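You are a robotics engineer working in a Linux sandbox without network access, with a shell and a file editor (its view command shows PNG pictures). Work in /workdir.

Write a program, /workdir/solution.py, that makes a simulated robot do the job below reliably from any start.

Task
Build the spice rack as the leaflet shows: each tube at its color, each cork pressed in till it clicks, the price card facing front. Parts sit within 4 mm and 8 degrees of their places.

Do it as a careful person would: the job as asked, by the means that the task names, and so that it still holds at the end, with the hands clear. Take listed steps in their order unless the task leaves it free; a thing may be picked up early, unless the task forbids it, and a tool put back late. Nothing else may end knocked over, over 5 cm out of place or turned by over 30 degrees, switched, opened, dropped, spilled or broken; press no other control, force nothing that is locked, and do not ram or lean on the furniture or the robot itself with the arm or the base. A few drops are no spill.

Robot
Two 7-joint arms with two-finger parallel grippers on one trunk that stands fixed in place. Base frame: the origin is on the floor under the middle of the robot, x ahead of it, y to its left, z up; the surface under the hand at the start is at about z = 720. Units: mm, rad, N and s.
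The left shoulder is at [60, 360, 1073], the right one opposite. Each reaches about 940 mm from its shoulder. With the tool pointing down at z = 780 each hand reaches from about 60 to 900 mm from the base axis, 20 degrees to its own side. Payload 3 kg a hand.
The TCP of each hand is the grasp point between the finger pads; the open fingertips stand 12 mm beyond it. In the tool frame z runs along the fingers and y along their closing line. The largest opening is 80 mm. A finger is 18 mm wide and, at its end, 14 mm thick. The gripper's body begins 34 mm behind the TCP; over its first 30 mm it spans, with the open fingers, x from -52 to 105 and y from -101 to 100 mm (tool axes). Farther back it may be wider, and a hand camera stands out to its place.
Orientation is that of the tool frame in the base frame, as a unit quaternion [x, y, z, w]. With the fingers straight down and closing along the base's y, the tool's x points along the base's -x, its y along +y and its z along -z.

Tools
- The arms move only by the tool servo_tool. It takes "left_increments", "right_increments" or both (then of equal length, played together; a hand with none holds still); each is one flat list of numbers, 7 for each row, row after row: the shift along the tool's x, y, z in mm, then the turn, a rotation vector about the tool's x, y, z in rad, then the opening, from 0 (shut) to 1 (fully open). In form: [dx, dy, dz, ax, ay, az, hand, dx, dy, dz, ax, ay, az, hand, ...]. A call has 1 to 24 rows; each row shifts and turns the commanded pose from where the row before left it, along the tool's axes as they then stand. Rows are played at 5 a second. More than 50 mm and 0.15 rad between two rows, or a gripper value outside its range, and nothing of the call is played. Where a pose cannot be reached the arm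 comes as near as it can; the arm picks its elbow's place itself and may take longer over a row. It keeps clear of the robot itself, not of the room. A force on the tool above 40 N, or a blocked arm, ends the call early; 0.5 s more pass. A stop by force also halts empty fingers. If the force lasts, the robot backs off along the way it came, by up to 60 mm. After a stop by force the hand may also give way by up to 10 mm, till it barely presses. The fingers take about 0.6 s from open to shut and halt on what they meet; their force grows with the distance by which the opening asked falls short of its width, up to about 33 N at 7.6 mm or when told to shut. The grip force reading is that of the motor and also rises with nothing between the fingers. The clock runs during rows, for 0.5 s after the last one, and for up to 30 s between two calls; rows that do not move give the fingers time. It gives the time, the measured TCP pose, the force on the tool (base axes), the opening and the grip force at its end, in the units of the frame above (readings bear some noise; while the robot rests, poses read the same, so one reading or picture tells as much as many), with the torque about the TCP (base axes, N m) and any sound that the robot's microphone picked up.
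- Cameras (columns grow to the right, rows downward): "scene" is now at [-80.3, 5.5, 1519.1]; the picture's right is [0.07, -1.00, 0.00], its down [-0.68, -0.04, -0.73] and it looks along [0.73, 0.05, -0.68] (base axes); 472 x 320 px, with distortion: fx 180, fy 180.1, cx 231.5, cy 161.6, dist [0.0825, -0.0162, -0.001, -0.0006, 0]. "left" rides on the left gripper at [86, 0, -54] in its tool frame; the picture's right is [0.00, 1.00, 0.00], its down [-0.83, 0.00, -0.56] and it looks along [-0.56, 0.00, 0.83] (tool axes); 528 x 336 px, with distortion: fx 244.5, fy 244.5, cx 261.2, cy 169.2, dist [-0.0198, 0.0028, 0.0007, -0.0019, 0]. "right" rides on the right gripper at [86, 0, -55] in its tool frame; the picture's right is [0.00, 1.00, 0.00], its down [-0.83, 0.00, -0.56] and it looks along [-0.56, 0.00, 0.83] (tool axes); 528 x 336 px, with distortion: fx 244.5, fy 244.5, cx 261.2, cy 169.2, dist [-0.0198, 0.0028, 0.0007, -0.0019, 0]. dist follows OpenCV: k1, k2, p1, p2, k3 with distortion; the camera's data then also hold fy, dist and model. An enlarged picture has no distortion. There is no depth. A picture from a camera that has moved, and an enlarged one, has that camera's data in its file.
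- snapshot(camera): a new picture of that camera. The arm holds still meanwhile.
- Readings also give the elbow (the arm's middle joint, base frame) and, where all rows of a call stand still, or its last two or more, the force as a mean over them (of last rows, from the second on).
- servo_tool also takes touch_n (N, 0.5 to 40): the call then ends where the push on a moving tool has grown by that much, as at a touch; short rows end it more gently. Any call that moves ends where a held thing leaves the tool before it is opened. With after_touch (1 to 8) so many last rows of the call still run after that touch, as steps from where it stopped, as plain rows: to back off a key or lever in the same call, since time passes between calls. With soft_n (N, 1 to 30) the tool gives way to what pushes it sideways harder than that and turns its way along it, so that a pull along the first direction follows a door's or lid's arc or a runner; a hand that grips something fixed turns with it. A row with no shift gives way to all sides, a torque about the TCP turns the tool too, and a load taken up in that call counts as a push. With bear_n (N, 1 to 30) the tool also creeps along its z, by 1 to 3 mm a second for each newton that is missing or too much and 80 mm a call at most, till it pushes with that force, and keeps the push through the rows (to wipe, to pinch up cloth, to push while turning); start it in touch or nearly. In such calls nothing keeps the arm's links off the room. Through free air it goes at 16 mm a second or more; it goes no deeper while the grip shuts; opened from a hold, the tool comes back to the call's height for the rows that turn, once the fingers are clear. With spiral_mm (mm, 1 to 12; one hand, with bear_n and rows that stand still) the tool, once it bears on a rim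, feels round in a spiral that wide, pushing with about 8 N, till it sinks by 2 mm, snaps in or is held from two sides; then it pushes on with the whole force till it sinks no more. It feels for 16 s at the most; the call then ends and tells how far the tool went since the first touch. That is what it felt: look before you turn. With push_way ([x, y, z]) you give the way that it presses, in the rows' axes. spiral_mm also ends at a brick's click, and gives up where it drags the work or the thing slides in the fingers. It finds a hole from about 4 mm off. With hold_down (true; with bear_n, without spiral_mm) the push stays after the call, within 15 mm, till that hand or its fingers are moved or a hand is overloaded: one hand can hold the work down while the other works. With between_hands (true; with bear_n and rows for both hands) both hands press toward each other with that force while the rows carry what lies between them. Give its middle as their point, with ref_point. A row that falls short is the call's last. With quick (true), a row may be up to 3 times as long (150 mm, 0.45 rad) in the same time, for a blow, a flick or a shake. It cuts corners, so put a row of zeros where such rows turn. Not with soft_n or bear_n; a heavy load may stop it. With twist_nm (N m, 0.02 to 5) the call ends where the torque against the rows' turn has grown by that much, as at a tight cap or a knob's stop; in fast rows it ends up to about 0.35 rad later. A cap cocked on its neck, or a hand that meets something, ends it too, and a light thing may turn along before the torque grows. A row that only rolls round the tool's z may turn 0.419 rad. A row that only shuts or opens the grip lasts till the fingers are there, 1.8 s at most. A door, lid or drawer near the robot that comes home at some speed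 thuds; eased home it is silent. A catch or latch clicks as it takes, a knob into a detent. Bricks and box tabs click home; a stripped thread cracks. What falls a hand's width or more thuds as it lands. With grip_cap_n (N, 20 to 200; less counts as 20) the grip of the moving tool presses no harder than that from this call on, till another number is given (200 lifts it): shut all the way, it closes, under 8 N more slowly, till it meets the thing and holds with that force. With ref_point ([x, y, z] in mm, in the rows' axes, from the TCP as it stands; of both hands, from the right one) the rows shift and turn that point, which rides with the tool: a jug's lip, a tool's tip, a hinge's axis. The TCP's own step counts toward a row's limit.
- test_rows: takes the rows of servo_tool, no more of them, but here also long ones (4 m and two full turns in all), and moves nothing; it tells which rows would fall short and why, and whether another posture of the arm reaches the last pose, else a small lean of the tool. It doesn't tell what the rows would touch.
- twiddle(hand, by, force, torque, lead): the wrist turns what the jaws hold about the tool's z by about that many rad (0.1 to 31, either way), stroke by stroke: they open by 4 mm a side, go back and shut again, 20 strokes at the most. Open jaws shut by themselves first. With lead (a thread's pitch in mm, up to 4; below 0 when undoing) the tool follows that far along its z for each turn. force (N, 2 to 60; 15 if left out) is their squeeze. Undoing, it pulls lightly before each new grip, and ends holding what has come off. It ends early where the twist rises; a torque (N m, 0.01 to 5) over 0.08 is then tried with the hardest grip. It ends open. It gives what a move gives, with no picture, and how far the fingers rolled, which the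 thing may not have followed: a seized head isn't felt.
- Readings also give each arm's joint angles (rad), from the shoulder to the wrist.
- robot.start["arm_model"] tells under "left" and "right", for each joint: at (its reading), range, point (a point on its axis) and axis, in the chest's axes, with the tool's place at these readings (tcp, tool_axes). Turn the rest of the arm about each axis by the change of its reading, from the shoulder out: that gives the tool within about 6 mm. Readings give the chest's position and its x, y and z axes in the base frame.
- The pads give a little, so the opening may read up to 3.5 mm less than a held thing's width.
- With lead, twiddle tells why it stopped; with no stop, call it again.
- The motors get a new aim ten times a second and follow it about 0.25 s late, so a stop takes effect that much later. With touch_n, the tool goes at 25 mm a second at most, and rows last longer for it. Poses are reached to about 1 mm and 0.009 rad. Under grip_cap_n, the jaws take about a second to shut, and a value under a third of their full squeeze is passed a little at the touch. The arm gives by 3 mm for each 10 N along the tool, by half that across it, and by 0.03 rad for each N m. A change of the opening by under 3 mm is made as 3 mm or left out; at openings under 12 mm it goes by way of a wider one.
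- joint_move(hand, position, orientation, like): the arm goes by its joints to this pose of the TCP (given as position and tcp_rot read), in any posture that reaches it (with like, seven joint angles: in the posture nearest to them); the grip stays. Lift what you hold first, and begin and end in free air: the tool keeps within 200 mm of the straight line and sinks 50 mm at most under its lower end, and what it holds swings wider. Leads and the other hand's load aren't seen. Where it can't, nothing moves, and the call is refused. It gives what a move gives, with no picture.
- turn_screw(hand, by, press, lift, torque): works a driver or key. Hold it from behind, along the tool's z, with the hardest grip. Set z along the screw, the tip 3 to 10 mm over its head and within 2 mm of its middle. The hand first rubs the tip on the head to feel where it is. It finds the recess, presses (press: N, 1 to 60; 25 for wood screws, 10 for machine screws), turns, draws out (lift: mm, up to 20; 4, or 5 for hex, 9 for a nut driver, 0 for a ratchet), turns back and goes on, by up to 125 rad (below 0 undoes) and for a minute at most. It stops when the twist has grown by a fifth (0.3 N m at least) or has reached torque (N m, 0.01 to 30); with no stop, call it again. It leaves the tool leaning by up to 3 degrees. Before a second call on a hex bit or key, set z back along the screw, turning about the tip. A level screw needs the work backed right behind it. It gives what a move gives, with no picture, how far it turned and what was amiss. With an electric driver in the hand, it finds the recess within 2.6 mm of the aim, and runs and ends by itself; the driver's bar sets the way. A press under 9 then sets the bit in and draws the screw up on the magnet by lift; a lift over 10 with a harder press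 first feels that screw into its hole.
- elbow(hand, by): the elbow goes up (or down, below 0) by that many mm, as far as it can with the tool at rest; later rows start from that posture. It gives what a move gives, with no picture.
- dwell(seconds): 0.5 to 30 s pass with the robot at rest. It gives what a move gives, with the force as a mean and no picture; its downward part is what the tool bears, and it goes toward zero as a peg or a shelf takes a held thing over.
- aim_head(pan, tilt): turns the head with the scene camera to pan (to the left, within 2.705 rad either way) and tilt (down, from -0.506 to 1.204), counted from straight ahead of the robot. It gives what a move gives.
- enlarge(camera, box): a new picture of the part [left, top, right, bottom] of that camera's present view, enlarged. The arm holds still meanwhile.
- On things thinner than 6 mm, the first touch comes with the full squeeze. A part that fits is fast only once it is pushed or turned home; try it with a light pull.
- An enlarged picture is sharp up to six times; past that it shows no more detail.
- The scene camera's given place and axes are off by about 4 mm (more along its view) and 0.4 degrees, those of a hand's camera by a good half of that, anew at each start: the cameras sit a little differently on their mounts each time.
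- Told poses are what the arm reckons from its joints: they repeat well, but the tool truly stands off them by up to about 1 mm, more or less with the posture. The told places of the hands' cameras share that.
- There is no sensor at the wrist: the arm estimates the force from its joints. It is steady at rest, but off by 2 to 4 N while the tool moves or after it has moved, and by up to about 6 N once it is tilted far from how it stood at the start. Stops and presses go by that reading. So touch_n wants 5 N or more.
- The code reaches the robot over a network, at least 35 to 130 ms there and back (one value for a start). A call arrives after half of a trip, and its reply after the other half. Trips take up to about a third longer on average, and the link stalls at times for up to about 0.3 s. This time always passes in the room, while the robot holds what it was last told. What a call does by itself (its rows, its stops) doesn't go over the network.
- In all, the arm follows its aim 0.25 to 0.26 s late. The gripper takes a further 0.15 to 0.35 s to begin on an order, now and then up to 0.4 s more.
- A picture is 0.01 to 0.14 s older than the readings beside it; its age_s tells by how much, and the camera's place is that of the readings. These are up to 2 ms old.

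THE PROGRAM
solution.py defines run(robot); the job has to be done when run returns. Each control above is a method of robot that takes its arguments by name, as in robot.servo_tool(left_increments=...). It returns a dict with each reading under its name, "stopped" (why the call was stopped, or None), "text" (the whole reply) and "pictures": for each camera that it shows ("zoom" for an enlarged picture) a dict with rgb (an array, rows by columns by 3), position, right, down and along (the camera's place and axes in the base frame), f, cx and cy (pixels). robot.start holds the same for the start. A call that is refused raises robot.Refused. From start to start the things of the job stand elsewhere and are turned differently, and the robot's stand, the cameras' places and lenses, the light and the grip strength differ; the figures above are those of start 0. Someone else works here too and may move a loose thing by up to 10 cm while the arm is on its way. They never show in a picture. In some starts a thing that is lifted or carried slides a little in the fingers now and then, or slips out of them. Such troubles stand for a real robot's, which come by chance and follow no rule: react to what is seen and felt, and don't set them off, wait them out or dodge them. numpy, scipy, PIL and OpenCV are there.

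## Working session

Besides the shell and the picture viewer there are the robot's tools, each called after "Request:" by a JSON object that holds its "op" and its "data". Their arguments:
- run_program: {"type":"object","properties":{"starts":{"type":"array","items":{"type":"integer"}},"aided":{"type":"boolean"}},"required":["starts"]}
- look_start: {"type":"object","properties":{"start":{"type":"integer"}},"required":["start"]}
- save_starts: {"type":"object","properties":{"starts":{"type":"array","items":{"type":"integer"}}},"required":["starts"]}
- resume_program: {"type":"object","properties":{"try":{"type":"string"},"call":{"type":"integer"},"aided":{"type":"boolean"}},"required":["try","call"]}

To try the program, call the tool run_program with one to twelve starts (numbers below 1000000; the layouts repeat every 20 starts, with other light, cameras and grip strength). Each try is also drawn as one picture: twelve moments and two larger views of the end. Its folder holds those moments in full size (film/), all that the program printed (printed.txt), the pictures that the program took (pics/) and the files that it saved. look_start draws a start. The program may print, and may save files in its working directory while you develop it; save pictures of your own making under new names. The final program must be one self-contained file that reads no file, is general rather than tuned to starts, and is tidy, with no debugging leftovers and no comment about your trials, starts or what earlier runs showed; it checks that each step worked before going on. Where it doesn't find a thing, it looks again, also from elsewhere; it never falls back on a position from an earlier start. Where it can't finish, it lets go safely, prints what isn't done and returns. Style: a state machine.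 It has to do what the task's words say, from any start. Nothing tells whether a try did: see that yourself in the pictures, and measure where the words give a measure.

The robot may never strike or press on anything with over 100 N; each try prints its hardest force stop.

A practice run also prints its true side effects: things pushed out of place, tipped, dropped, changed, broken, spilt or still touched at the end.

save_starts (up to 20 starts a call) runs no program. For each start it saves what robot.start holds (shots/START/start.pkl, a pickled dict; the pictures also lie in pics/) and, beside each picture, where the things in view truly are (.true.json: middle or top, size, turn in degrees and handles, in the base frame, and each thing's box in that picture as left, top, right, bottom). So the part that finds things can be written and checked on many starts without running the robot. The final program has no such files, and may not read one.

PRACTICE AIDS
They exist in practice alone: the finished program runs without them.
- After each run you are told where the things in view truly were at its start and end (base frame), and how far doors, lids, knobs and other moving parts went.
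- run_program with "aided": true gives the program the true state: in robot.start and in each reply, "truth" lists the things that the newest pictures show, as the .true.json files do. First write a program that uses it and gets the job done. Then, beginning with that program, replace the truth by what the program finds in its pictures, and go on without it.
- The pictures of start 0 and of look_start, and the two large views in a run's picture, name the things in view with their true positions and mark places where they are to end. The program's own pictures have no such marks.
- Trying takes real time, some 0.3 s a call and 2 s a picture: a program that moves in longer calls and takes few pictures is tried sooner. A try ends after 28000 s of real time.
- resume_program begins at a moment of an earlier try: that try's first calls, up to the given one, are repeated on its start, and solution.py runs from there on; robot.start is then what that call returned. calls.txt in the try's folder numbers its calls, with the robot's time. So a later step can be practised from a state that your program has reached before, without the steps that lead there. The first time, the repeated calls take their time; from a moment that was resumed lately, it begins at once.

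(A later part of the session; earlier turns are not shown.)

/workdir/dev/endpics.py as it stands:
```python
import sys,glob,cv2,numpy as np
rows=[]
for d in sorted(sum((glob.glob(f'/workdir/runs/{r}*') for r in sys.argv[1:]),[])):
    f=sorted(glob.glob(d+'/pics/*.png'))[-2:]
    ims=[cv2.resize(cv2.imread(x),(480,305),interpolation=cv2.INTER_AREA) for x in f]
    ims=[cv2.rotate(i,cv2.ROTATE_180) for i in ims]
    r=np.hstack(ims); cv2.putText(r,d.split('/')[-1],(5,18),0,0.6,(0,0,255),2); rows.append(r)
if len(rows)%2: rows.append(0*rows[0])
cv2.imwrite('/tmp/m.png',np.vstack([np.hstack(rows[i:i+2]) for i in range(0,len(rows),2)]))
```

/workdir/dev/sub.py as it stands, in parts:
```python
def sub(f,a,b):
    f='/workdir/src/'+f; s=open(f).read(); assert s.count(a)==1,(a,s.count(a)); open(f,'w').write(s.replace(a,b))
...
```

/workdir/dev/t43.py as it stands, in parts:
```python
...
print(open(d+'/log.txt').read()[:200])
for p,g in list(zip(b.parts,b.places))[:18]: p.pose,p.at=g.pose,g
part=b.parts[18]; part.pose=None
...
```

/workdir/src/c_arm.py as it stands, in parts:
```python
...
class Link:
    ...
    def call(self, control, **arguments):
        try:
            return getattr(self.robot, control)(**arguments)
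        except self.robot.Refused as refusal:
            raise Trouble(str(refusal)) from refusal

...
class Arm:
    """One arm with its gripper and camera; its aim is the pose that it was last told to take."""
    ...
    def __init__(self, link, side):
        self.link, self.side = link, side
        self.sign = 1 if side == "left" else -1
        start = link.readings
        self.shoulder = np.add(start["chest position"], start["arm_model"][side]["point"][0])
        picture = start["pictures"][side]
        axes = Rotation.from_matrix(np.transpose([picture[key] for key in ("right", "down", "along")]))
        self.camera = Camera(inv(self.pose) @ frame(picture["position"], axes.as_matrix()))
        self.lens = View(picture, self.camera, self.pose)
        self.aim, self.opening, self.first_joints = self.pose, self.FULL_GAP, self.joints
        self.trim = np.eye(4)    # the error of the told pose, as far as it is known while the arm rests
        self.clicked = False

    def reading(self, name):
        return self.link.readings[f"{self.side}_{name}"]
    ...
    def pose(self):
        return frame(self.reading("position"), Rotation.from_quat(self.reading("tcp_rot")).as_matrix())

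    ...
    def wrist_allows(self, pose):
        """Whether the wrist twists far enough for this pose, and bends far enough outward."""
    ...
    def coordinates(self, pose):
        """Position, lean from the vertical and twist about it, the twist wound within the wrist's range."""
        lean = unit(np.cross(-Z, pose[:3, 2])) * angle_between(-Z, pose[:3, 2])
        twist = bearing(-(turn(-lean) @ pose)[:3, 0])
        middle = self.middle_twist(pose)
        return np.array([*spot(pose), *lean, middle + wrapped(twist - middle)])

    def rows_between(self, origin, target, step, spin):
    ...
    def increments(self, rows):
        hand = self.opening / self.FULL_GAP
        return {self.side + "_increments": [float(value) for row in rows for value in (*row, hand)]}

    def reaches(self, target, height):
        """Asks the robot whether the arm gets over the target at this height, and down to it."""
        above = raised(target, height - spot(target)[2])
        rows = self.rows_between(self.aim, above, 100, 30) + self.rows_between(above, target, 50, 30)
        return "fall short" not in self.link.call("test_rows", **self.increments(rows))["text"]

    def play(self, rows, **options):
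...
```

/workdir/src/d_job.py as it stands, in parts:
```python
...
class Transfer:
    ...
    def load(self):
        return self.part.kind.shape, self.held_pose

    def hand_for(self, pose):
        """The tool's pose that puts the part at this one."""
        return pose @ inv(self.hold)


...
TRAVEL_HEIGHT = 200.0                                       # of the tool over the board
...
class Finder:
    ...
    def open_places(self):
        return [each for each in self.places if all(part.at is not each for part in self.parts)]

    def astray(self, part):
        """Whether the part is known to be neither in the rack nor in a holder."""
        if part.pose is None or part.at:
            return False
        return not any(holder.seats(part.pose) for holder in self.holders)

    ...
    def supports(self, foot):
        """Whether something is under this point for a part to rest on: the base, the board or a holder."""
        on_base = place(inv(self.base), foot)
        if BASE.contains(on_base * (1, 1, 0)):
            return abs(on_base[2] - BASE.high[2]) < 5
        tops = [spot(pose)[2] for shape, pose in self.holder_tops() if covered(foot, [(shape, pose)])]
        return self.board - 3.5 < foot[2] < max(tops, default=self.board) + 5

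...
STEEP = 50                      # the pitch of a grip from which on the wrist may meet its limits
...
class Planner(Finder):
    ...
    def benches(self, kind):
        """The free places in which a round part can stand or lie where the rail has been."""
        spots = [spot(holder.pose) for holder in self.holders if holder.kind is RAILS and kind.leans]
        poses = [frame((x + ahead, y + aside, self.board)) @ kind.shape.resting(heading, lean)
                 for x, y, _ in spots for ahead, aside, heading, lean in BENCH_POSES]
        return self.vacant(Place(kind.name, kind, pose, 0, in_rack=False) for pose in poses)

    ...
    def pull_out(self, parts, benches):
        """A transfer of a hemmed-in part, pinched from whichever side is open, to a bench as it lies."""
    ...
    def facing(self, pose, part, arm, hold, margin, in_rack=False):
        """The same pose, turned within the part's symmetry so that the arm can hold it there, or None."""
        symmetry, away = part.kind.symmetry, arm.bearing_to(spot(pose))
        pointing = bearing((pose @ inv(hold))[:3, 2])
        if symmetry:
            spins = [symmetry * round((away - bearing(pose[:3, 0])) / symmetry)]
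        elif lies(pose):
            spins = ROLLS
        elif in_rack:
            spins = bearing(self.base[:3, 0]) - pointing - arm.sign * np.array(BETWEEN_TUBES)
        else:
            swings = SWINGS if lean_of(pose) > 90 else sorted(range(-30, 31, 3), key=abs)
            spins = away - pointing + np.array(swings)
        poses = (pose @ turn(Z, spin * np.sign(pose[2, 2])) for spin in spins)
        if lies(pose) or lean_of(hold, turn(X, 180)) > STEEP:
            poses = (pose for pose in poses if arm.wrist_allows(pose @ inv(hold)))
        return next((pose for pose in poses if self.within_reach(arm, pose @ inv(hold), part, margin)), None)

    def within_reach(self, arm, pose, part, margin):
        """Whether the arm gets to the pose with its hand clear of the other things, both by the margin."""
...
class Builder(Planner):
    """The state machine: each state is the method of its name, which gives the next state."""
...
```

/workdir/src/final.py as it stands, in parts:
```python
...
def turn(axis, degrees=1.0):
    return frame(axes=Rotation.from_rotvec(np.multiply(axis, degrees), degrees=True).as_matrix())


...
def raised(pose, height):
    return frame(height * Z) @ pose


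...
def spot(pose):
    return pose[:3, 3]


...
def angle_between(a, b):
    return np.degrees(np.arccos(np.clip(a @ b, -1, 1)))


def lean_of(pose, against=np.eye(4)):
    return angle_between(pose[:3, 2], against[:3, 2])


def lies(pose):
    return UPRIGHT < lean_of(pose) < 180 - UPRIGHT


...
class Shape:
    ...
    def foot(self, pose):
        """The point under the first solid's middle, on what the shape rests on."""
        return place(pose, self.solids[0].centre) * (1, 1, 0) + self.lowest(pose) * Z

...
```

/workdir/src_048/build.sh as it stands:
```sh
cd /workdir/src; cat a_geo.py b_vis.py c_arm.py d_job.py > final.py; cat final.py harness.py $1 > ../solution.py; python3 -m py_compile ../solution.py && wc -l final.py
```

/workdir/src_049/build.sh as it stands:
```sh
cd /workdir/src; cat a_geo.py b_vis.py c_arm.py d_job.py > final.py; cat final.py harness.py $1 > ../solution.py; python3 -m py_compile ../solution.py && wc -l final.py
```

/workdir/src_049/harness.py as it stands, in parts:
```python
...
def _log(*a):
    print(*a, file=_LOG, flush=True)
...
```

```bash
cd /workdir && rm -rf src_057 && cp -r src src_057 && python3 dev/endpics.py 057 && python3 - <<'EOF'
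import re
L=[l.split() for l in open('/workdir/runs/050_start118/calls.txt')]
# a transfer's locate look is a lone enlarge; list them
idx=[i for i in range(1,len(L)-1) if L[i][3]=='enlarge' and L[i-1][3]!='enlarge' and L[i+1][3]!='enlarge']
print([int(L[i][0]) for i in idx])
print(' '.join(f"{l[0]}:{l[3][0]}" for l in L[235:300]))
EOF
```

```text
[13, 15, 17, 19, 22, 24, 26, 28, 30, 34, 55, 79, 100, 124, 148, 169, 190, 211, 235, 259, 283, 303, 323, 344, 368, 389, 411, 430, 452, 471, 490]
236:s 237:s 238:s 239:s 240:s 241:s 242:s 243:e 244:e 245:e 246:s 247:s 248:s 249:s 250:s 251:s 252:s 253:s 254:e 255:e 256:s 257:s 258:s 259:e 260:s 261:s 262:s 263:s 264:s 265:s 266:s 267:e 268:e 269:e 270:s 271:s 272:s 273:s 274:s 275:s 276:s 277:s 278:e 279:e 280:s 281:s 282:s 283:e 284:s 285:s 286:s 287:s 288:s 289:s 290:e 291:e 292:e 293:s 294:s 295:s 296:s 297:s 298:s 299:s 300:s
```

Request:
{"op": "save_starts", "data": {"starts": [118]}}

```text
shots/118: start.pkl, pics/000_scene.true.json, pics/000_right.true.json, pics/000_left.true.json
```

View /tmp/m.png

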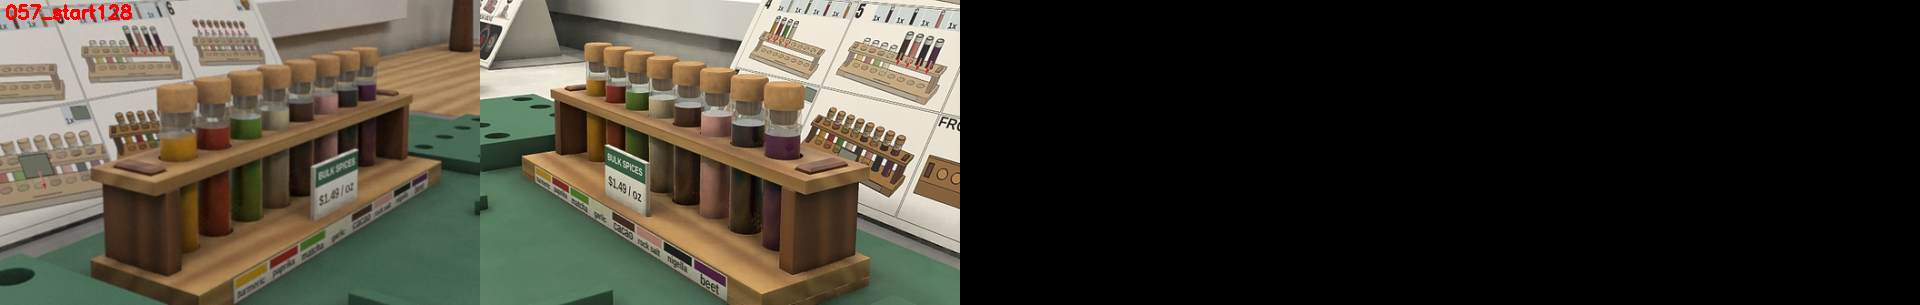

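```bash
cd /workdir && sed -i 's/^for p,g in list(zip/if len(sys.argv)>3: sys.exit()\nfor p,g in list(zip/' dev/t43.py && python3 dev/t43.py 050_start118 118 x | head -2 && cat src/x_res.py > src/x_pin.py && cat >> src/x_pin.py <<'EOF'
MOST_TROUBLES = 7
_plan = Builder.plan
def _plan2(self, goal):
    done = 20 - len(self.open_places())
    strays = [p for p in self.parts if p.name == goal.name and self.astray(p)]
    if strays and not _G.get(("pinched", done)):
        _G["pinched", done] = 1; j = self.pull_out(strays, self.benches(goal.kind))
        _log("  FORCED PINCH", j and (np.round(j.arm.coordinates(j.hand_for(j.pick))), "axis to closing line", round(angle_between(j.hold[:3, 2], Y))))
        if j: return j
    return _plan(self, goal)
Builder.plan = _plan2
EOF
echo '{"run":"050_start118","done":10,"until":13,"drops":[[10,[715,110,776],150,45],[11,[725,0,753],150,50],[12,[730,90,765],205,48]]}' > res.json; sh src/build.sh x_pin.py
```

```text
base (array([812.2,  68.5, 739. ]), [-0.05, 0.0, -0.23])
  part end [673.11 302.6  767.52] [0.   0.   1.25]
1690 final.py
```

Request:
{"op": "resume_program", "data": {"try": "050_start118", "call": 253}}

```text
start 118: the program ran to its end; ended at 605 s after 85 calls; force stops 0; side effects: none; picture: runs/059_start118/film.png
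truly, at the start (base frame, mm): dark rack end middle [672.0, 305.0, 767.0], turned -90.0 degrees; dark rack end middle [672.0, 375.0, 767.0], turned -90.0 degrees; holed rack rail middle [677.0, 70.0, 745.0], turned -90.0 degrees; yellow turmeric tube middle [857.0, 393.0, 779.0], turned -90.0 degrees; red paprika tube middle [767.0, 341.0, 779.0], turned -90.0 degrees; green matcha tube middle [857.0, 289.0, 779.0], turned -90.0 degrees; cream garlic tube middle [767.0, 445.0, 779.0], turned -90.0 degrees; brown cacao tube middle [767.0, 289.0, 779.0], turned -90.0 degrees; pink rock salt tube middle [857.0, 341.0, 779.0], turned -90.0 degrees; black nigella tube middle [767.0, 393.0, 779.0], turned -90.0 degrees; purple beet tube middle [857.0, 445.0, 779.0], turned -90.0 degrees; spice price card middle [667.0, -175.0, 754.0], turned -90.0 degrees; cork stopper middle [747.0, -155.0, 744.0], turned 90.0 degrees; cork stopper middle [747.0, -207.0, 744.0], turned 90.0 degrees; cork stopper middle [747.0, -259.0, 744.0], turned 90.0 degrees; cork stopper middle [747.0, -311.0, 744.0], turned 90.0 degrees
truly, at the end (base frame, mm): dark rack end middle [825.0, -82.0, 772.0], turned -90.0 degrees; dark rack end middle [824.0, 223.0, 772.0], turned -90.0 degrees; holed rack rail middle [824.0, 71.0, 801.0], turned -90.0 degrees; yellow turmeric tube middle [823.0, 190.0, 785.0], turned -146.0 degrees; red paprika tube middle [824.0, 156.0, 785.0], turned -144.0 degrees; green matcha tube middle [824.0, 122.0, 785.0], turned -137.0 degrees; cream garlic tube middle [823.0, 88.0, 785.0], turned -152.0 degrees; brown cacao tube middle [823.0, 54.0, 785.0], turned -140.0 degrees; pink rock salt tube middle [823.0, 20.0, 785.0], turned -143.0 degrees; black nigella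 tube middle [824.0, -14.0, 785.0], turned -148.0 degrees; purple beet tube middle [696.0, 120.0, 740.0], turned 61.0 degrees; spice price card middle [667.0, -175.0, 754.0], turned -90.0 degrees; cork stopper middle [747.0, -155.0, 744.0], turned 90.0 degrees; cork stopper middle [747.0, -207.0, 744.0], turned 90.0 degrees; cork stopper middle [747.0, -259.0, 744.0], turned 90.0 degrees; cork stopper middle [747.0, -311.0, 744.0], turned 90.0 degrees
align: lost
carry: the left hand does not reach [764. 444. 830.]
carry: the left hand does not reach [764. 444. 830.]
carry: the left hand does not reach [764. 444. 830.]
carry: the left hand does not reach [764. 288. 830.]
carry: the left hand does not reach [764. 288. 830.]
carry: the left hand does not reach [764. 288. 830.]
not done: purple, cork, cork, cork, cork, cork, cork, cork, cork, card
```

```bash
cd /workdir && grep -v "  fit\|touch_n': 12\|RACK\|-> CHOOSE" runs/058_start118/log.txt | cut -c1-170 | head -80
```

```text
grep: runs/058_start118/log.txt: No such file or directory
```

```bash
cd /workdir && grep -v "  fit\|touch_n': 12\|RACK" runs/059_start118/log.txt | cut -c1-200 | head -60; python3 - <<'EOF'
import pickle,numpy as np
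d=pickle.load(open('runs/059_start118/data.pkl','rb'))
for j in d['joints'][-42:-16]: print(j[:4])
EOF
```

```text
== purple left -> [823.7 -50.5 786.1] from [858.6 442.  779. ] grip 30 call 0 t420
    #6 t431 l {'touch_n': 10} [854.1, 445.1, 820.4] F[-0.7, -0.2, 0.6] gap 38.4 []
    #7 t432 l {'grip_cap_n': 200} [854.1, 445.1, 820.5] F[-0.5, 0.0, 0.5] gap 21.3 []
  INJECT drop [715, 110, 776] 150 45
  recover -> CHOOSE call 18
  STRAY purple [694.3 121.8 738.4] lean 90 head -30 
  search -> CHOOSE call 38
  FORCED PINCH (array([ 694.,  122.,  744.,   -0.,    0.,    0., -221.]), 'axis to closing line', 101)
== purple left -> [685.   66.9 741.4] from [694.3 121.8 738.4] grip 90 call 39 t494
== purple left -> [768.5 442.6 779. ] from [692.9 122.  739.2] grip 70 call 44 t533
    #52 t556 l {'touch_n': 10} [696.1, 119.8, 744.6] F[0.7, -0.4, -0.2] gap 38.0 []
    #53 t557 l {'grip_cap_n': 200} [696.0, 119.8, 744.5] F[1.0, -0.5, -0.3] gap 20.9 []
  TROUBLE carry the left hand does not reach [764. 444. 830.] call 59
  recover -> CARRY call 59
  TROUBLE carry the left hand does not reach [764. 444. 830.] call 62
  recover -> CARRY call 62
  TROUBLE carry the left hand does not reach [764. 444. 830.] call 65
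  recover -> PUT_BACK call 65
  put_back -> CARRY call 65
  TROUBLE carry the left hand does not reach [764. 288. 830.] call 68
  recover -> CARRY call 68
  TROUBLE carry the left hand does not reach [764. 288. 830.] call 71
  recover -> CARRY call 71
  TROUBLE carry the left hand does not reach [764. 288. 830.] call 74
    #79 t598 l {'touch_n': 7.0} [696.1, 119.4, 744.7] F[-0.1, -1.1, -0.4] gap 20.9 ["stopped in row 11 (left hand): the force on the tool changed by as much as was asked; the commanded pose now lies o
end 605.0 calls 83
(36, 'right', [0.419, 0.442, 0.082, 1.943, -0.41, 0.255, -2.634], [676.4, -10.4, 961.4])
(38, 'right', [-1.405, 0.223, 1.463, 2.478, 1.236, 0.419, -2.066], [575.8, -300.0, 950.2])
(40, 'left', [-0.496, 0.665, 0.913, 1.819, -0.597, 0.897, -2.868], [681.9, 157.0, 931.9])
(41, 'left', [-0.367, 0.768, 0.904, 1.644, -0.67, 1.066, -3.112], [694.3, 121.5, 930.0])
(42, 'left', [-0.267, 0.963, 0.747, 1.623, -0.799, 0.888, -3.051], [694.3, 121.6, 798.5])
(45, 'left', [-0.351, 0.761, 0.885, 1.637, -0.653, 1.066, -3.121], [694.5, 121.4, 929.8])
(46, 'left', [0.0, 0.464, 0.365, 1.948, -0.227, 0.464, -0.387], [693.2, 122.2, 929.6])
(47, 'left', [0.03, 0.454, 0.332, 1.974, -0.185, 0.403, -0.049], [693.6, 121.9, 929.7])
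(48, 'left', [0.134, 0.714, 0.199, 1.932, -0.278, 0.176, 0.016], [693.0, 122.7, 800.0])
(51, 'left', [0.161, 0.777, 0.175, 1.888, -0.283, 0.164, 0.024], [695.8, 119.9, 775.3])
(52, 'left', [0.18, 0.85, 0.152, 1.85, -0.29, 0.127, 0.03], [696.1, 119.8, 744.6])
(53, 'left', [0.18, 0.85, 0.152, 1.85, -0.29, 0.126, 0.03], [696.0, 119.8, 744.5])
(54, 'left', [0.176, 0.833, 0.157, 1.859, -0.286, 0.136, 0.028], [696.3, 119.8, 752.2])
(55, 'left', [0.054, 0.459, 0.311, 1.957, -0.182, 0.422, -0.047], [695.8, 119.8, 930.1])
(56, 'left', [-0.798, 0.806, 0.709, 2.121, -0.328, -0.571, -3.114], [753.3, 397.5, 930.4])
(57, 'left', [-1.007, 1.009, 0.885, 2.059, -0.41, -0.567, -3.663], [763.2, 440.1, 931.0])
(58, 'left', [-0.988, 1.059, 0.852, 2.021, -0.456, -0.572, -3.663], [765.9, 442.1, 909.4])
(59, 'left', [-0.981, 1.105, 0.831, 1.99, -0.508, -0.567, -3.66], [766.3, 444.5, 890.3])
(60, 'left', [-0.969, 1.073, 0.81, 1.991, -0.529, -0.571, -3.608], [766.4, 444.5, 897.6])
(61, 'left', [-0.96, 1.101, 0.796, 1.976, -0.545, -0.579, -3.609], [766.2, 445.6, 885.1])
(62, 'left', [-0.953, 1.122, 0.787, 1.955, -0.565, -0.572, -3.613], [768.1, 446.2, 876.6])
(63, 'left', [-0.956, 1.101, 0.791, 1.965, -0.562, -0.569, -3.602], [767.7, 445.8, 884.9])
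(64, 'left', [-0.969, 1.143, 0.805, 1.955, -0.557, -0.574, -3.648], [767.7, 447.3, 875.4])
(65, 'left', [-0.967, 1.175, 0.799, 1.934, -0.588, -0.571, -3.646], [768.0, 447.0, 864.3])
(66, 'left', [-0.97, 1.155, 0.803, 1.944, -0.585, -0.567, -3.636], [767.7, 447.4, 871.6])
(67, 'left', [-0.911, 1.168, 0.787, 1.937, -0.602, -0.569, -3.627], [769.3, 409.6, 861.8])
```

```bash
cd /workdir && python3 - <<'EOF'
exec(open('dev/sub.py').read())
sub('c_arm.py',"""        above = raised(target, height - spot(target)[2])
        rows = self.rows_between(self.aim, above, 100, 30) + self.rows_between(above, target, 50, 30)
        return "fall short" not in self.link.call("test_rows", **self.increments(rows))["text"]
""","""        above, key = raised(target, height - spot(target)[2]), target.round(2).tobytes()
        if key not in self.answers:
            rows = self.rows_between(self.aim, above, 100, 30) + self.rows_between(above, target, 50, 30)
            self.answers[key] = self.link.call("test_rows", **self.increments(rows))["text"]
        return "fall short" not in self.answers[key]
""")
sub('c_arm.py',"""        self.trim = np.eye(4)
        for first""","""        self.trim, self.answers = np.eye(4), {}
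        for first""")
sub('c_arm.py',"""        self.clicked = False

    def reading""","""        self.answers = {}        # what the robot has said of the arm's reach from where it rests
        self.clicked = False

    def reading""")
sub('d_job.py',"""        poses = (pose @ turn(Z, spin * np.sign(pose[2, 2])) for spin in spins)
        if lies(pose) or lean_of(hold, turn(X, 180)) > STEEP:
            poses = (pose for pose in poses if arm.wrist_allows(pose @ inv(hold)))
        return next((pose for pose in poses if self.within_reach(arm, pose @ inv(hold), part, margin)), None)
""","""        plain = not lies(pose) and lean_of(hold, turn(X, 180)) < STEEP
        for turned in (pose @ turn(Z, spin * np.sign(pose[2, 2])) for spin in spins):
            hand = turned @ inv(hold)
            if ((plain or arm.wrist_allows(hand)) and self.within_reach(arm, hand, part, margin)
                    and (plain or arm.reaches(hand, self.board + TRAVEL_HEIGHT))):
                return turned
        return None
""")
EOF
cat >> src/x_pin.py <<'EOF'
_reaches = Arm.reaches
def _reaches2(self, target, height):
    n = len(self.answers); ok = _reaches(self, target, height)
    if len(self.answers) > n: _log("  ASK", self.side, np.round(self.coordinates(target)), list(self.answers.values())[-1][:110])
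    return ok
Arm.reaches = _reaches2
def _plan3(self, goal):
    done = 20 - len(self.open_places())
    strays = [p for p in self.parts if p.name == goal.name and self.astray(p)]
    if strays and done > 10 and not _G.get(("pinched", done)):
        _G["pinched", done] = 1; j = self.pull_out(strays, self.benches(goal.kind))
        _log("  FORCED PINCH", j and (np.round(j.arm.coordinates(j.hand_for(j.pick))), "axis to closing line", round(angle_between(j.hold[:3, 2], Y))))
        if j: return j
    return _plan(self, goal)
Builder.plan = _plan3
EOF
echo '{"run":"050_start118","done":10,"until":12,"drops":[[10,[715,110,776],150,45],[11,[725,0,753],150,50]]}' > res.json; sh src/build.sh x_pin.py; awk 'length>110{print FNR": "$0}' src/final.py
```

```text
1696 final.py
```

Request:
{"op": "resume_program", "data": {"try": "050_start118", "call": 253}}

```text
start 118: the program ran to its end; ended at 1482 s after 447 calls; force stops 0; side effects: none; picture: runs/060_start118/film.png
truly, at the start (base frame, mm): dark rack end middle [672.0, 305.0, 767.0], turned -90.0 degrees; dark rack end middle [672.0, 375.0, 767.0], turned -90.0 degrees; holed rack rail middle [677.0, 70.0, 745.0], turned -90.0 degrees; yellow turmeric tube middle [857.0, 393.0, 779.0], turned -90.0 degrees; red paprika tube middle [767.0, 341.0, 779.0], turned -90.0 degrees; green matcha tube middle [857.0, 289.0, 779.0], turned -90.0 degrees; cream garlic tube middle [767.0, 445.0, 779.0], turned -90.0 degrees; brown cacao tube middle [767.0, 289.0, 779.0], turned -90.0 degrees; pink rock salt tube middle [857.0, 341.0, 779.0], turned -90.0 degrees; black nigella tube middle [767.0, 393.0, 779.0], turned -90.0 degrees; purple beet tube middle [857.0, 445.0, 779.0], turned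 -90.0 degrees; spice price card middle [667.0, -175.0, 754.0], turned -90.0 degrees; cork stopper middle [747.0, -155.0, 744.0], turned 90.0 degrees; cork stopper middle [747.0, -207.0, 744.0], turned 90.0 degrees; cork stopper middle [747.0, -259.0, 744.0], turned 90.0 degrees; cork stopper middle [747.0, -311.0, 744.0], turned 90.0 degrees
truly, at the end (base frame, mm): dark rack end middle [825.0, -82.0, 772.0], turned -90.0 degrees; dark rack end middle [824.0, 223.0, 772.0], turned -90.0 degrees; holed rack rail middle [824.0, 71.0, 801.0], turned -90.0 degrees; yellow turmeric tube middle [823.0, 190.0, 785.0], turned -146.0 degrees; red paprika tube middle [824.0, 156.0, 785.0], turned -144.0 degrees; green matcha tube middle [824.0, 122.0, 785.0], turned -137.0 degrees; cream garlic tube middle [823.0, 88.0, 785.0], turned -152.0 degrees; brown cacao tube middle [823.0, 54.0, 785.0], turned -140.0 degrees; pink rock salt tube middle [823.0, 20.0, 785.0], turned -143.0 degrees; black nigella tube middle [824.0, -14.0, 785.0], turned -148.0 degrees; purple beet tube middle [824.0, -49.0, 785.0], turned -48.0 degrees; spice price card middle [667.0, -175.0, 754.0], turned -90.0 degrees; cork stopper middle [660.0, 122.0, 741.0], turned 92.0 degrees; cork stopper middle [747.0, -207.0, 744.0], turned 90.0 degrees; cork stopper middle [747.0, -259.0, 744.0], turned 90.0 degrees; cork stopper middle [747.0, -311.0, 744.0], turned 90.0 degrees
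align: lost
choose: no tube is in sight and within reach
choose: no tube is in sight and within reach
choose: no tube is in sight and within reach
choose: no tube is in sight and within reach
align: lost
not done: cork, cork, cork, cork, cork, cork, cork, card
```

```bash
cd /workdir && d=$(ls -d runs/*_start118 | tail -1); echo $d; grep -c ASK $d/log.txt; grep -v "  fit\|touch_n': 12\|RACK\|-> CHOOSE" $d/log.txt | cut -c1-170 | awk '/ASK/{n++; if(n>4) next} !/ASK/{if(n>4) print "   ..." n " asks"; n=0} {print}' | head -90
```

```text
runs/060_start118
54
== purple left -> [823.7 -50.5 786.1] from [858.6 442.  779. ] grip 30 call 0 t420
    #6 t431 l {'touch_n': 10} [853.8, 445.3, 821.3] F[-0.6, -0.5, 0.1] gap 38.4 []
    #7 t432 l {'grip_cap_n': 200} [853.8, 445.3, 821.4] F[-0.7, -0.5, -0.1] gap 21.3 []
  INJECT drop [715, 110, 776] 150 45
  STRAY purple [695.6 121.5 737.9] lean 90 head -29 
  ASK left [696. 122. 743.  -0.   0.   0. -29.] every row is in reach
  ASK left [ 628.   69.  746.   -0.  -45.    0. -180.] every row is in reach
  ASK left [ 670.   69.  746.   -0.  -20.    0. -180.] every row is in reach
  ASK left [ 670.   69.  746.   -0.   -0.    0. -180.] every row is in reach
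   ...8 asks
== purple left -> [670.2  68.8 741. ] from [695.6 121.5 737.9] grip 90 call 46 t494
    #52 t537 l {'touch_n': 10} [697.0, 119.8, 746.5] F[0.4, -0.4, 0.2] gap 38.0 []
    #53 t539 l {'grip_cap_n': 200} [697.0, 119.8, 746.4] F[0.3, -0.4, -0.1] gap 20.5 []
  hold [ 2.5 -0.1  4.7] pitch 90.0 -> INSERT
    #62 t553 l {'touch_n': 7.0} [667.5, 68.8, 746.6] F[0.6, -0.9, -0.6] gap 20.5 []
  insert -> RELEASE short 0.9 clicked False 
  verify BAD
  STRAY purple MISSING
  TROUBLE choose no tube is in sight and within reach call 88
  STRAY purple [667.4  70.1 739. ] lean 90 head -0 
  ASK left [667.  70. 744.  -0.  -0.   0.  -0.] every row is in reach
  ASK left [ 667.   70.  744.   -0.   -0.    0. -180.] every row is in reach
  ASK right [667.  70. 744.  -0.  -0.   0.  -0.] every row is in reach
  ASK right [667.  70. 744.  -0.  -0.   0. 180.] every row is in reach
   ...11 asks
== purple left -> [670.2 118.8 741. ] from [667.4  70.1 739. ] grip 90 call 117 t675
    #123 t715 l {'touch_n': 10} [669.3, 68.9, 746.6] F[0.9, 0.8, 1.0] gap 37.6 []
    #124 t716 l {'grip_cap_n': 200} [669.3, 68.9, 746.7] F[1.3, 0.8, 0.8] gap 20.5 []
  hold [ 3.7 -0.   6.3] pitch 90.0 -> INSERT
    #133 t731 l {'touch_n': 7.0} [666.1, 119.0, 748.9] F[0.3, 0.9, 0.3] gap 20.5 []
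  insert -> RELEASE short 1.6 clicked False 
  verify BAD
  STRAY purple MISSING
  TROUBLE choose no tube is in sight and within reach call 155
  STRAY purple MISSING
  TROUBLE choose no tube is in sight and within reach call 173
  STRAY purple [669.4 117.9 741.9] lean 90 head -180 
  ASK left [ 627.  118.  747.    0.  -45.    0. -180.] every row is in reach
  ASK left [ 669.  118.  747.    0.  -20.    0. -180.] every row is in reach
  ASK left [ 669.  118.  747.    0.   -0.    0. -180.] every row is in reach
  ASK left [669. 118. 747.   0. -20.   0.   0.] every row is in reach
   ...7 asks
== purple right -> [825.8 -46.  786. ] from [669.4 117.9 741.9] grip 45 call 202 t915
    #209 t954 r {'touch_n': 10} [624.2, 120.0, 746.5] F[-1.7, 3.3, -0.8] gap 37.6 []
    #210 t956 r {'grip_cap_n': 200} [624.4, 120.0, 746.4] F[-1.8, 3.3, -0.6] gap 20.9 []
    #213 UNWIND right [-0.103, -0.253, 0.162, 2.367, 0.047, 1.025, 0.026] None
  hold [25.6  0.3 37.9] pitch 45.0 -> INSERT
    #223 t979 r {'touch_n': 7.0} [822.0, -52.5, 834.7] F[1.1, 0.6, -0.2] gap 20.9 []
    #224 t980 r {'touch_n': 7.0} [822.5, -52.5, 829.2] F[-1.7, 2.5, 4.2] gap 20.9 []
  insert -> RELEASE short -1.7 clicked False 
  verify BAD
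  STRAY purple MISSING
  TROUBLE choose no tube is in sight and within reach call 248
== cork left -> [823.4 191.6 838. ] from [ 746.6 -155.4  744. ] grip 36 call 267 t1077
    #272 t1105 l {'touch_n': 10} [745.4, -153.6, 759.6] F[0.7, -1.0, 0.2] gap 39.5 []
    #273 t1106 l {'grip_cap_n': 200} [745.3, -153.7, 759.8] F[1.5, -0.9, -0.3] gap 23.2 []
  INJECT drop [725, 0, 753] 150 50
  STRAY cork [696.4  16.7 739.7] lean 180 head 180 
  ASK left [ 696.   17.  745.  -14.  -26.    0. -208.] every row is in reach
  FORCED PINCH (array([ 696.,   17.,  745.,  -14.,  -26.,    0., -208.]), 'axis to closing line', 90)
== cork left -> [677.7  68.8 741. ] from [696.4  16.7 739.7] grip 150 call 304 t1168
  STRAY cork [644.3  61.3 738.8] lean 180 head 180 
  ASK left [ 668.   69.  748.   -0.  -45.    0. -180.] every row is in reach
  ASK left [ 676.   70.  748.  -10.  -17.    0. -210.] every row is in reach
  ASK left [ 676.   70.  748.   -0.    0.    0. -210.] every row is in reach
  ASK left [676.  70. 748. -10. -17.   0. -30.] every row is in reach
   ...27 asks
== cork left -> [673.6 118.8 745.6] from [644.3  61.3 738.8] grip 135 call 360 t1266
    #367 t1316 l {'touch_n': 10} [645.3, 61.9, 745.7] F[0.5, 0.0, -0.4] gap 40.3 []
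    #368 t1317 l {'grip_cap_n': 200} [645.5, 62.3, 745.8] F[1.1, -0.3, -0.4] gap 23.2 []
    #371 UNWIND left [-0.028, -0.22, 0.091, 2.4, 0.023, 0.965, 0.047] None
  hold [-3.   0.   3.8] pitch 135.0 -> INSERT
    #380 t1336 l {'touch_n': 7.0} [669.7, 118.7, 749.3] F[0.1, -0.2, 0.0] gap 23.2 []
  insert -> RELEASE short 1.1 clicked False 
  verify BAD
  STRAY cork MISSING
== cork right -> [ 746.8 -154.4  744.1] from [ 811.6 -155.5  744. ] grip 30 call 402 t1378
    #407 t1420 r {'touch_n': 10} [811.1, -154.3, 759.0] F[0.5, 1.3, 1.2] gap 39.9 []
    #408 t1421 r {'grip_cap_n': 200} [811.1, -154.3, 758.9] F[0.6, 1.4, 1.2] gap 23.2 []
  hold [-4.   0.2 11.3] pitch 30.0 -> INSERT
    #418 t1432 r {'touch_n': 7.0} [745.3, -155.2, 758.9] F[0.2, 3.1, 3.7] gap 23.2 []
  insert -> RELEASE short 3.1 clicked False 
  verify OK
== cork left -> [822.7 192.5 838. ] from [ 746.3 -154.2  747.4] grip 30 call 422 t1436
    #430 t1456 l {'touch_n': 10} [744.9, -153.8, 762.6] F[1.2, -1.8, 0.3] gap 40.3 []
    #431 t1457 l {'grip_cap_n': 200} [744.8, -153.8, 762.5] F[1.1, -1.9, 0.1] gap 22.8 []
  hold [-6.1  0.  14.7] pitch 30.0 -> INSERT
    #439 t1469 l {'touch_n': 7.0} [823.0, 191.4, 856.8] F[1.2, -1.1, -0.2] gap 22.8 ["stopped in row 7 (left hand): the force on the tool changed by as much as was asked;
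  insert -> PRESS short 3.0 clicked False 
    #440 t1472 l {'touch_n': 22} [823.1, 192.6, 853.0] F[1.5, 1.3, -1.5] gap 23.2 ['heard: snap', "stopped in row 11 (left hand): the force on the tool changed by as much
```

```bash
cd /workdir && grep -n "  fit\|STRAY\|verify\|RACK" runs/060_start118/log.txt | cut -c1-150 | awk '/verify BAD/{p=1; print last} p{print} /STRAY/{p=0} {last=$0}' | grep -v BASE | awk -F'[=/]' '!/fit/ || $2>0.3 || /TUBE v\[[0-9]+, [0-9]+\]/' | sed 's/v\[[0-9, ]*\]//' | head -60
```

```text
45:  fit25 TUBE  s=0.34/0.45 at [657.4  69.3 766.4] d [-12.5  -0.2  -0.5] [ 0.   0.9 -0. ]  0.3s
50:  verify BAD
56:  RACK moved 0.1 to [811.4  72.7 739. ] 
58:  fit32 TUBE  s=0.43/0.79 at [652.4  69.8 733.8] d [-1.2 -0.2  0.1] [-0.4 -0.4  0. ]  0.4s
59:  fit33 TUBE  s=0.43/0.78 at [652.8  69.5 735.1] d [ 0.1 -1.5 -1.3] [-0.9 -2.5  0. ]  0.4s
60:  fit34 TUBE  s=0.37/0.71 at [668.   69.2 736.2] d [1.2 0.8 0.5] [-0.9  2.5  0. ]  0.4s
61:  fit35 TUBE  s=0.37/0.71 at [668.   69.3 736.3] d [ 1.3 -1.3  1.5] [-0.8  2.5 -0. ]  0.4s
62:  fit36 TUBE  s=0.39/0.71 at [668.3  69.3 735.7] d [-2.3  0.3  5.2] [-0.8 -1.   0. ]  0.4s
63:  fit37 TUBE  s=0.33/0.65 at [668.3  69.1 743.6] d [-4.4  2.1  2.2] [ -0.6 -12.2   0.1]  0.4s
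64:  fit38 TUBE  s=0.33/0.67 at [667.7  69.3 743.5] d [-4.5 -2.7  1.8] [ -0.5 -13.2   0.1]  0.4s
66:  STRAY purple MISSING
111:  fit64 TUBE  s=0.43/0.56 at [674.2 119.1 766.4] d [ 3.6 -0.   0.1] [ 0.  0. -0.]  0.2s
116:  verify BAD
122:  RACK moved 0.6 to [811.4  73.1 739. ] 
124:  fit71 TUBE  s=0.54/0.86 at [667.8 120.8 736.6] d [-1.4 -0.2  0.7] [0.4 0.9 0. ]  0.5s
125:  fit72 TUBE  s=0.44/0.88 at [682.7 120.9 736.3] d [-1.7  0.1 -0.8] [ 0.4 -0.7  0. ]  0.5s
126:  fit73 TUBE  s=0.51/0.86 at [667.2 120.8 736.6] d [ 1.6 -0.2 -7.7] [-0.  -1.4  0. ]  0.5s
127:  fit74 TUBE  s=0.37/0.79 at [667.4 118.2 743.2] d [-4.8  0.2  3.1] [ -5.  -14.   -0.1]  0.4s
128:  fit75 TUBE  s=0.34/0.94 at [667.4 120.8 737. ] d [-1.   0.2 -1.1] [ 0.3 -0.7  0. ]  0.4s
130:  fit77 TUBE  s=0.33/0.93 at [682.9 119.2 740.8] d [-7.2  0.2  4.6] [-2.5 -6.8  0. ]  0.4s
132:  STRAY purple MISSING
200:  fit119 TUBE  s=0.45/0.16 at [826.  -45.2 799.2] d [0.2 0.8 8.2] [ 0.1  0.5 -0. ]  0.4s
201:  verify BAD
207:  RACK moved 2.8 to [811.2  72.5 739. ] 
209:  STRAY purple MISSING
314:  fit180 CORK  s=0.74/0.81 at [674.8 118.2 771.5] d [-0.9  0.1 -0.9] [0.  2.6 0. ]  0.1s
319:  verify BAD
325:  RACK moved 2.6 to [811.1  73.4 739. ] 
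327:  fit187 CORK  s=0.64/1.00 at [659.5 124.3 739.1] d [1.2 0.7 2.3] [ 6.5 -0.6  0. ]  0.2s
328:  fit188 CORK  s=0.62/1.00 at [659.5 124.3 739.1] d [ 1.2 -0.1  2.2] [-9.8 -0.6 -0. ]  0.2s
329:  fit189 CORK  s=0.49/1.00 at [663.  125.  736.5] d [ 1.  -0.   0.5] [0. 0. 0.]  0.1s
330:  fit190 CORK  s=0.64/1.00 at [659.6 124.3 739.2] d [-8.3 -1.3 -7.2] [ 5.9 -1.   0.1]  0.2s
331:  fit191 CORK  s=0.44/1.00 at [775.1  63.  775.7] d [ 1.6 -2.   0.6] [-0.1 -5.1  0. ]  0.2s
332:  fit192 CORK  s=0.62/1.00 at [659.6 124.3 739.2] d [-8.7 -3.2 -6.6] [-9.8 -0.7 -0. ]  0.2s
333:  fit193 CORK  s=0.45/1.00 at [778.6  54.5 744.3] d [-4.8  1.5 -0.1] [1.2 2.  0. ]  0.2s
335:  STRAY cork MISSING
```

```bash
cd /workdir && python3 - <<'EOF'
exec(open('dev/sub.py').read())
sub('d_job.py',"self.board - 3.5 < foot[2]","self.board - 5 < foot[2]")
EOF
sh src/build.sh; cp src/final.py solution.py; rm -rf src_061; cp -r src src_061; diff src_049/final.py solution.py | grep -v "^---" | cut -c1-125; awk 'length>110' solution.py | wc -l; md5sum solution.py
```

```text
1696 final.py
77a78,82
> def near(pose, other, distance, degrees):
>     error = inv(other) @ pose
>     return norm(spot(error)) < distance and norm(rotation_vector(error)) < degrees
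> 
> 
287a293
> SOCKET = Shape([Box((0, 0, -15), (50, 50, 30))])    # what surely is solid round a holder's hole
597c603
<     def move(self, control, **arguments):
>     def call(self, control, **arguments):
599c605
<             self.readings = getattr(self.robot, control)(**arguments)
>             return getattr(self.robot, control)(**arguments)
601a608,610
> 
>     def move(self, control, **arguments):
>         self.readings = self.call(control, **arguments)
628a638
>         self.answers = {}        # what the robot has said of the arm's reach from where it rests
678,679c688,689
<     def rows_to(self, target, step):
<         start, end = self.coordinates(self.aim), self.coordinates(target)
>     def rows_between(self, origin, target, step, spin):
>         start, end = self.coordinates(origin), self.coordinates(target)
681c691
<         count = int(max(norm(change[:3]) / step, (norm(change[3:6]) + abs(change[6])) / self.ROW_TURN)) + 1
>         count = int(max(norm(change[:3]) / step, (norm(change[3:6]) + abs(change[6])) / spin)) + 1
686a697,711
>     def rows_to(self, target, step):
>         return self.rows_between(self.aim, target, step, self.ROW_TURN)
> 
>     def increments(self, rows):
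>         hand = self.opening / self.FULL_GAP
>         return {self.side + "_increments": [float(value) for row in rows for value in (*row, hand)]}
> 
>     def reaches(self, target, height):
>         """Asks the robot whether the arm gets over the target at this height, and down to it."""
>         above, key = raised(target, height - spot(target)[2]), target.round(2).tobytes()
>         if key not in self.answers:
>             rows = self.rows_between(self.aim, above, 100, 30) + self.rows_between(above, target, 50, 30)
>             self.answers[key] = self.link.call("test_rows", **self.increments(rows))["text"]
>         return "fall short" not in self.answers[key]
> 
689c714
<         self.trim, hand = np.eye(4), self.opening / self.FULL_GAP
>         self.trim, self.answers = np.eye(4), {}
691,692c716
<             flat = [float(value) for row in rows[first:first + self.ROWS] for value in (*row, hand)]
<             reply = self.link.move("servo_tool", **{self.side + "_increments": flat}, **options)
>             reply = self.link.move("servo_tool", **self.increments(rows[first:first + self.ROWS]), **options)
790a815,822
>     @property
>     def opening(self):
>         return min(self.width + 2 * self.room + 6, Arm.FULL_GAP)
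> 
>     @cached_property
>     def open_hand(self):
>         return Shape(fingers(self.opening) + HAND_BODY.solids)
> 
861a894
>     askew: bool = False           # whether the part may swing round as the fingers shut
897c930
<         self.parts, self.places, self.holders = [], [], []
>         self.parts, self.places, self.holders, self.failed_grips = [], [], [], []
926a960,963
>     def sockets(self):
>         return [(SOCKET, frame(holder.mouth, self.base[:3, :3]))
>                 for holder in self.holders if holder.kind.leans]
> 
933c970
<         return self.board - 3.5 < foot[2] < max(tops, default=self.board) + 5
>         return self.board - 5 < foot[2] < max(tops, default=self.board) + 5
1210a1248,1249
> SWINGS = sorted(range(-180, 180, 10), key=abs)    # of the hand from pointing away from its shoulder
> PINCH_PITCHES = (30, 15, 42, 0, -12)
1244c1283,1284
<                 or self.route(spares, goal, holders) or self.route(spares, goal, benches))
>                 or self.route(spares, goal, holders) or self.route(spares, goal, benches)
>                 or self.pull_out(strays, benches))
1262a1303,1327
>     def pull_out(self, parts, benches):
>         """A transfer of a hemmed-in part, pinched from whichever side is open, to a bench as it lies."""
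>         feet = [bench.kind.shape.foot(bench.pose) for bench in benches if lies(bench.pose)]
>         pinches = ((part, arm, hand) for margin in MARGINS[::2] for part in parts for arm in self.arms
>                    for hand in self.pinches(part, arm, margin))
>         for part, arm, hand in pinches if feet else ():
>             for foot in feet:
>                 spin = turn(Z, arm.bearing_to(foot) - bearing(hand[:3, 0]))
>                 way = frame(foot) @ spin @ frame(-part.kind.shape.foot(part.pose))
>                 if self.within_reach(arm, way @ hand, part, 1):
>                     stop = Place(part.name, part.kind, way @ part.pose, 0, in_rack=False)
>                     return Transfer(part, stop, arm, inv(hand) @ part.pose, part.pose, stop.pose, askew=True)
>         return None
> 
>     def pinches(self, part, arm, margin):
>         """The poses, at any heading, to which the open fingers can come down on both sides of the part."""
>         shape, away = part.kind.shape, arm.bearing_to(spot(part.pose))
>         points = place(part.pose, np.outer((0, 0.6, -0.6) if part.kind is TUBES else 0, shape.high * Z))
>         for point, swing, pitch in itertools.product(points, SWINGS, PINCH_PITCHES):
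>             hand = frame(point + 5.5 * Z) @ attitude(away + swing, pitch)
>             if (all(self.within_reach(arm, raised(hand, rise), part, margin) for rise in (0, 25, 50))
>                     and not part.kind.open_hand.meets(shape, inv(hand) @ part.pose, 1)
>                     and arm.reaches(hand, self.board + TRAVEL_HEIGHT)):
>                 yield hand
> 
1289,1294c1354,1362
<             swings = range(-180, 180, 10) if lean_of(pose) > 90 else range(-30, 31, 3)
<             spins = away - pointing + np.array(sorted(swings, key=abs))
<         poses = (pose @ turn(Z, spin * np.sign(pose[2, 2])) for spin in spins)
<         if lies(pose) or lean_of(hold, turn(X, 180)) > STEEP:
<             poses = (pose for pose in poses if arm.wrist_allows(pose @ inv(hold)))
<         return next((pose for pose in poses if self.within_reach(arm, pose @ inv(hold), part, margin)), None)
>             swings = SWINGS if lean_of(pose) > 90 else sorted(range(-30, 31, 3), key=abs)
>             spins = away - pointing + np.array(swings)
>         plain = not lies(pose) and lean_of(hold, turn(X, 180)) < STEEP
>         for turned in (pose @ turn(Z, spin * np.sign(pose[2, 2])) for spin in spins):
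>             hand = turned @ inv(hold)
>             if ((plain or arm.wrist_allows(hand)) and self.within_reach(arm, hand, part, margin)
>                     and (plain or arm.reaches(hand, self.board + TRAVEL_HEIGHT))):
>                 return turned
>         return None
1298c1366
<         things = self.scene(part)
>         things, sockets = self.scene(part), self.sockets() if part.fallen else []
1304c1372,1373
<                 and not part.kind.fingertips.meets_any(pose, things, leeway))
>                 and not part.kind.fingertips.meets_any(pose, things + sockets, leeway)
>                 and not any(near(pose, failed, 10, 20) for failed in self.failed_grips))
1313,1314c1382,1383
<             near = norm(shape.high[:2]) + norm(carried.high[:2]) + 15
<             if norm(way - spot(pose)[:2], axis=1).min() < near:
>             reach = norm(shape.high[:2]) + norm(carried.high[:2]) + 15
>             if norm(way - spot(pose)[:2], axis=1).min() < reach:
1430c1499
<         job, part, kind = self.job, self.job.part, self.job.part.kind
>         job, part = self.job, self.job.part
1432c1501
<         job.arm.opening = min(kind.width + 2 * kind.room + 6, Arm.FULL_GAP)
>         job.arm.opening = part.kind.opening
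1450,1451d1518
<         if touched and norm(spot(arm.pose) - spot(target)) > 3:
<             raise Trouble(f"the fingers met something at the {job.part.kind.name}")
1453c1520,1521
<         arm.grip(0, grip_cap_n=20 if job.part.kind is CARDS else 200)
>         if not touched or norm(spot(arm.pose) - spot(target)) < (7 if job.askew else 3):
>             arm.grip(0, grip_cap_n=20 if job.part.kind is CARDS else 200)
1469c1537
<         return State.ALIGN
>         return State.INSERT if job.askew else State.ALIGN
1562a1631
>             self.failed_grips += [job.hand_for(job.pick)] if job.part.fallen else []
1595c1664,1665
<         return job is not None and job.arm.opening == 0 and abs(job.arm.gap - job.part.kind.width) < 4
>         return (job is not None and job.arm.opening == 0
>                 and abs(job.arm.gap - job.part.kind.width) < (10 if job.askew else 4))
0
36196fb5dff5b5dd60cef0ac191789d8  solution.py
```

```bash
cd /workdir && md5sum solution.py src/final.py && wc -l solution.py && ls
```

```text
36196fb5dff5b5dd60cef0ac191789d8  solution.py
36196fb5dff5b5dd60cef0ac191789d8  src/final.py
1696 solution.py
__pycache__
dev
mont.py
pics
res.json
runs
shots
solution.py
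src
src_029
src_037
src_038
src_042
src_048
src_049
src_057
src_061
start0
```

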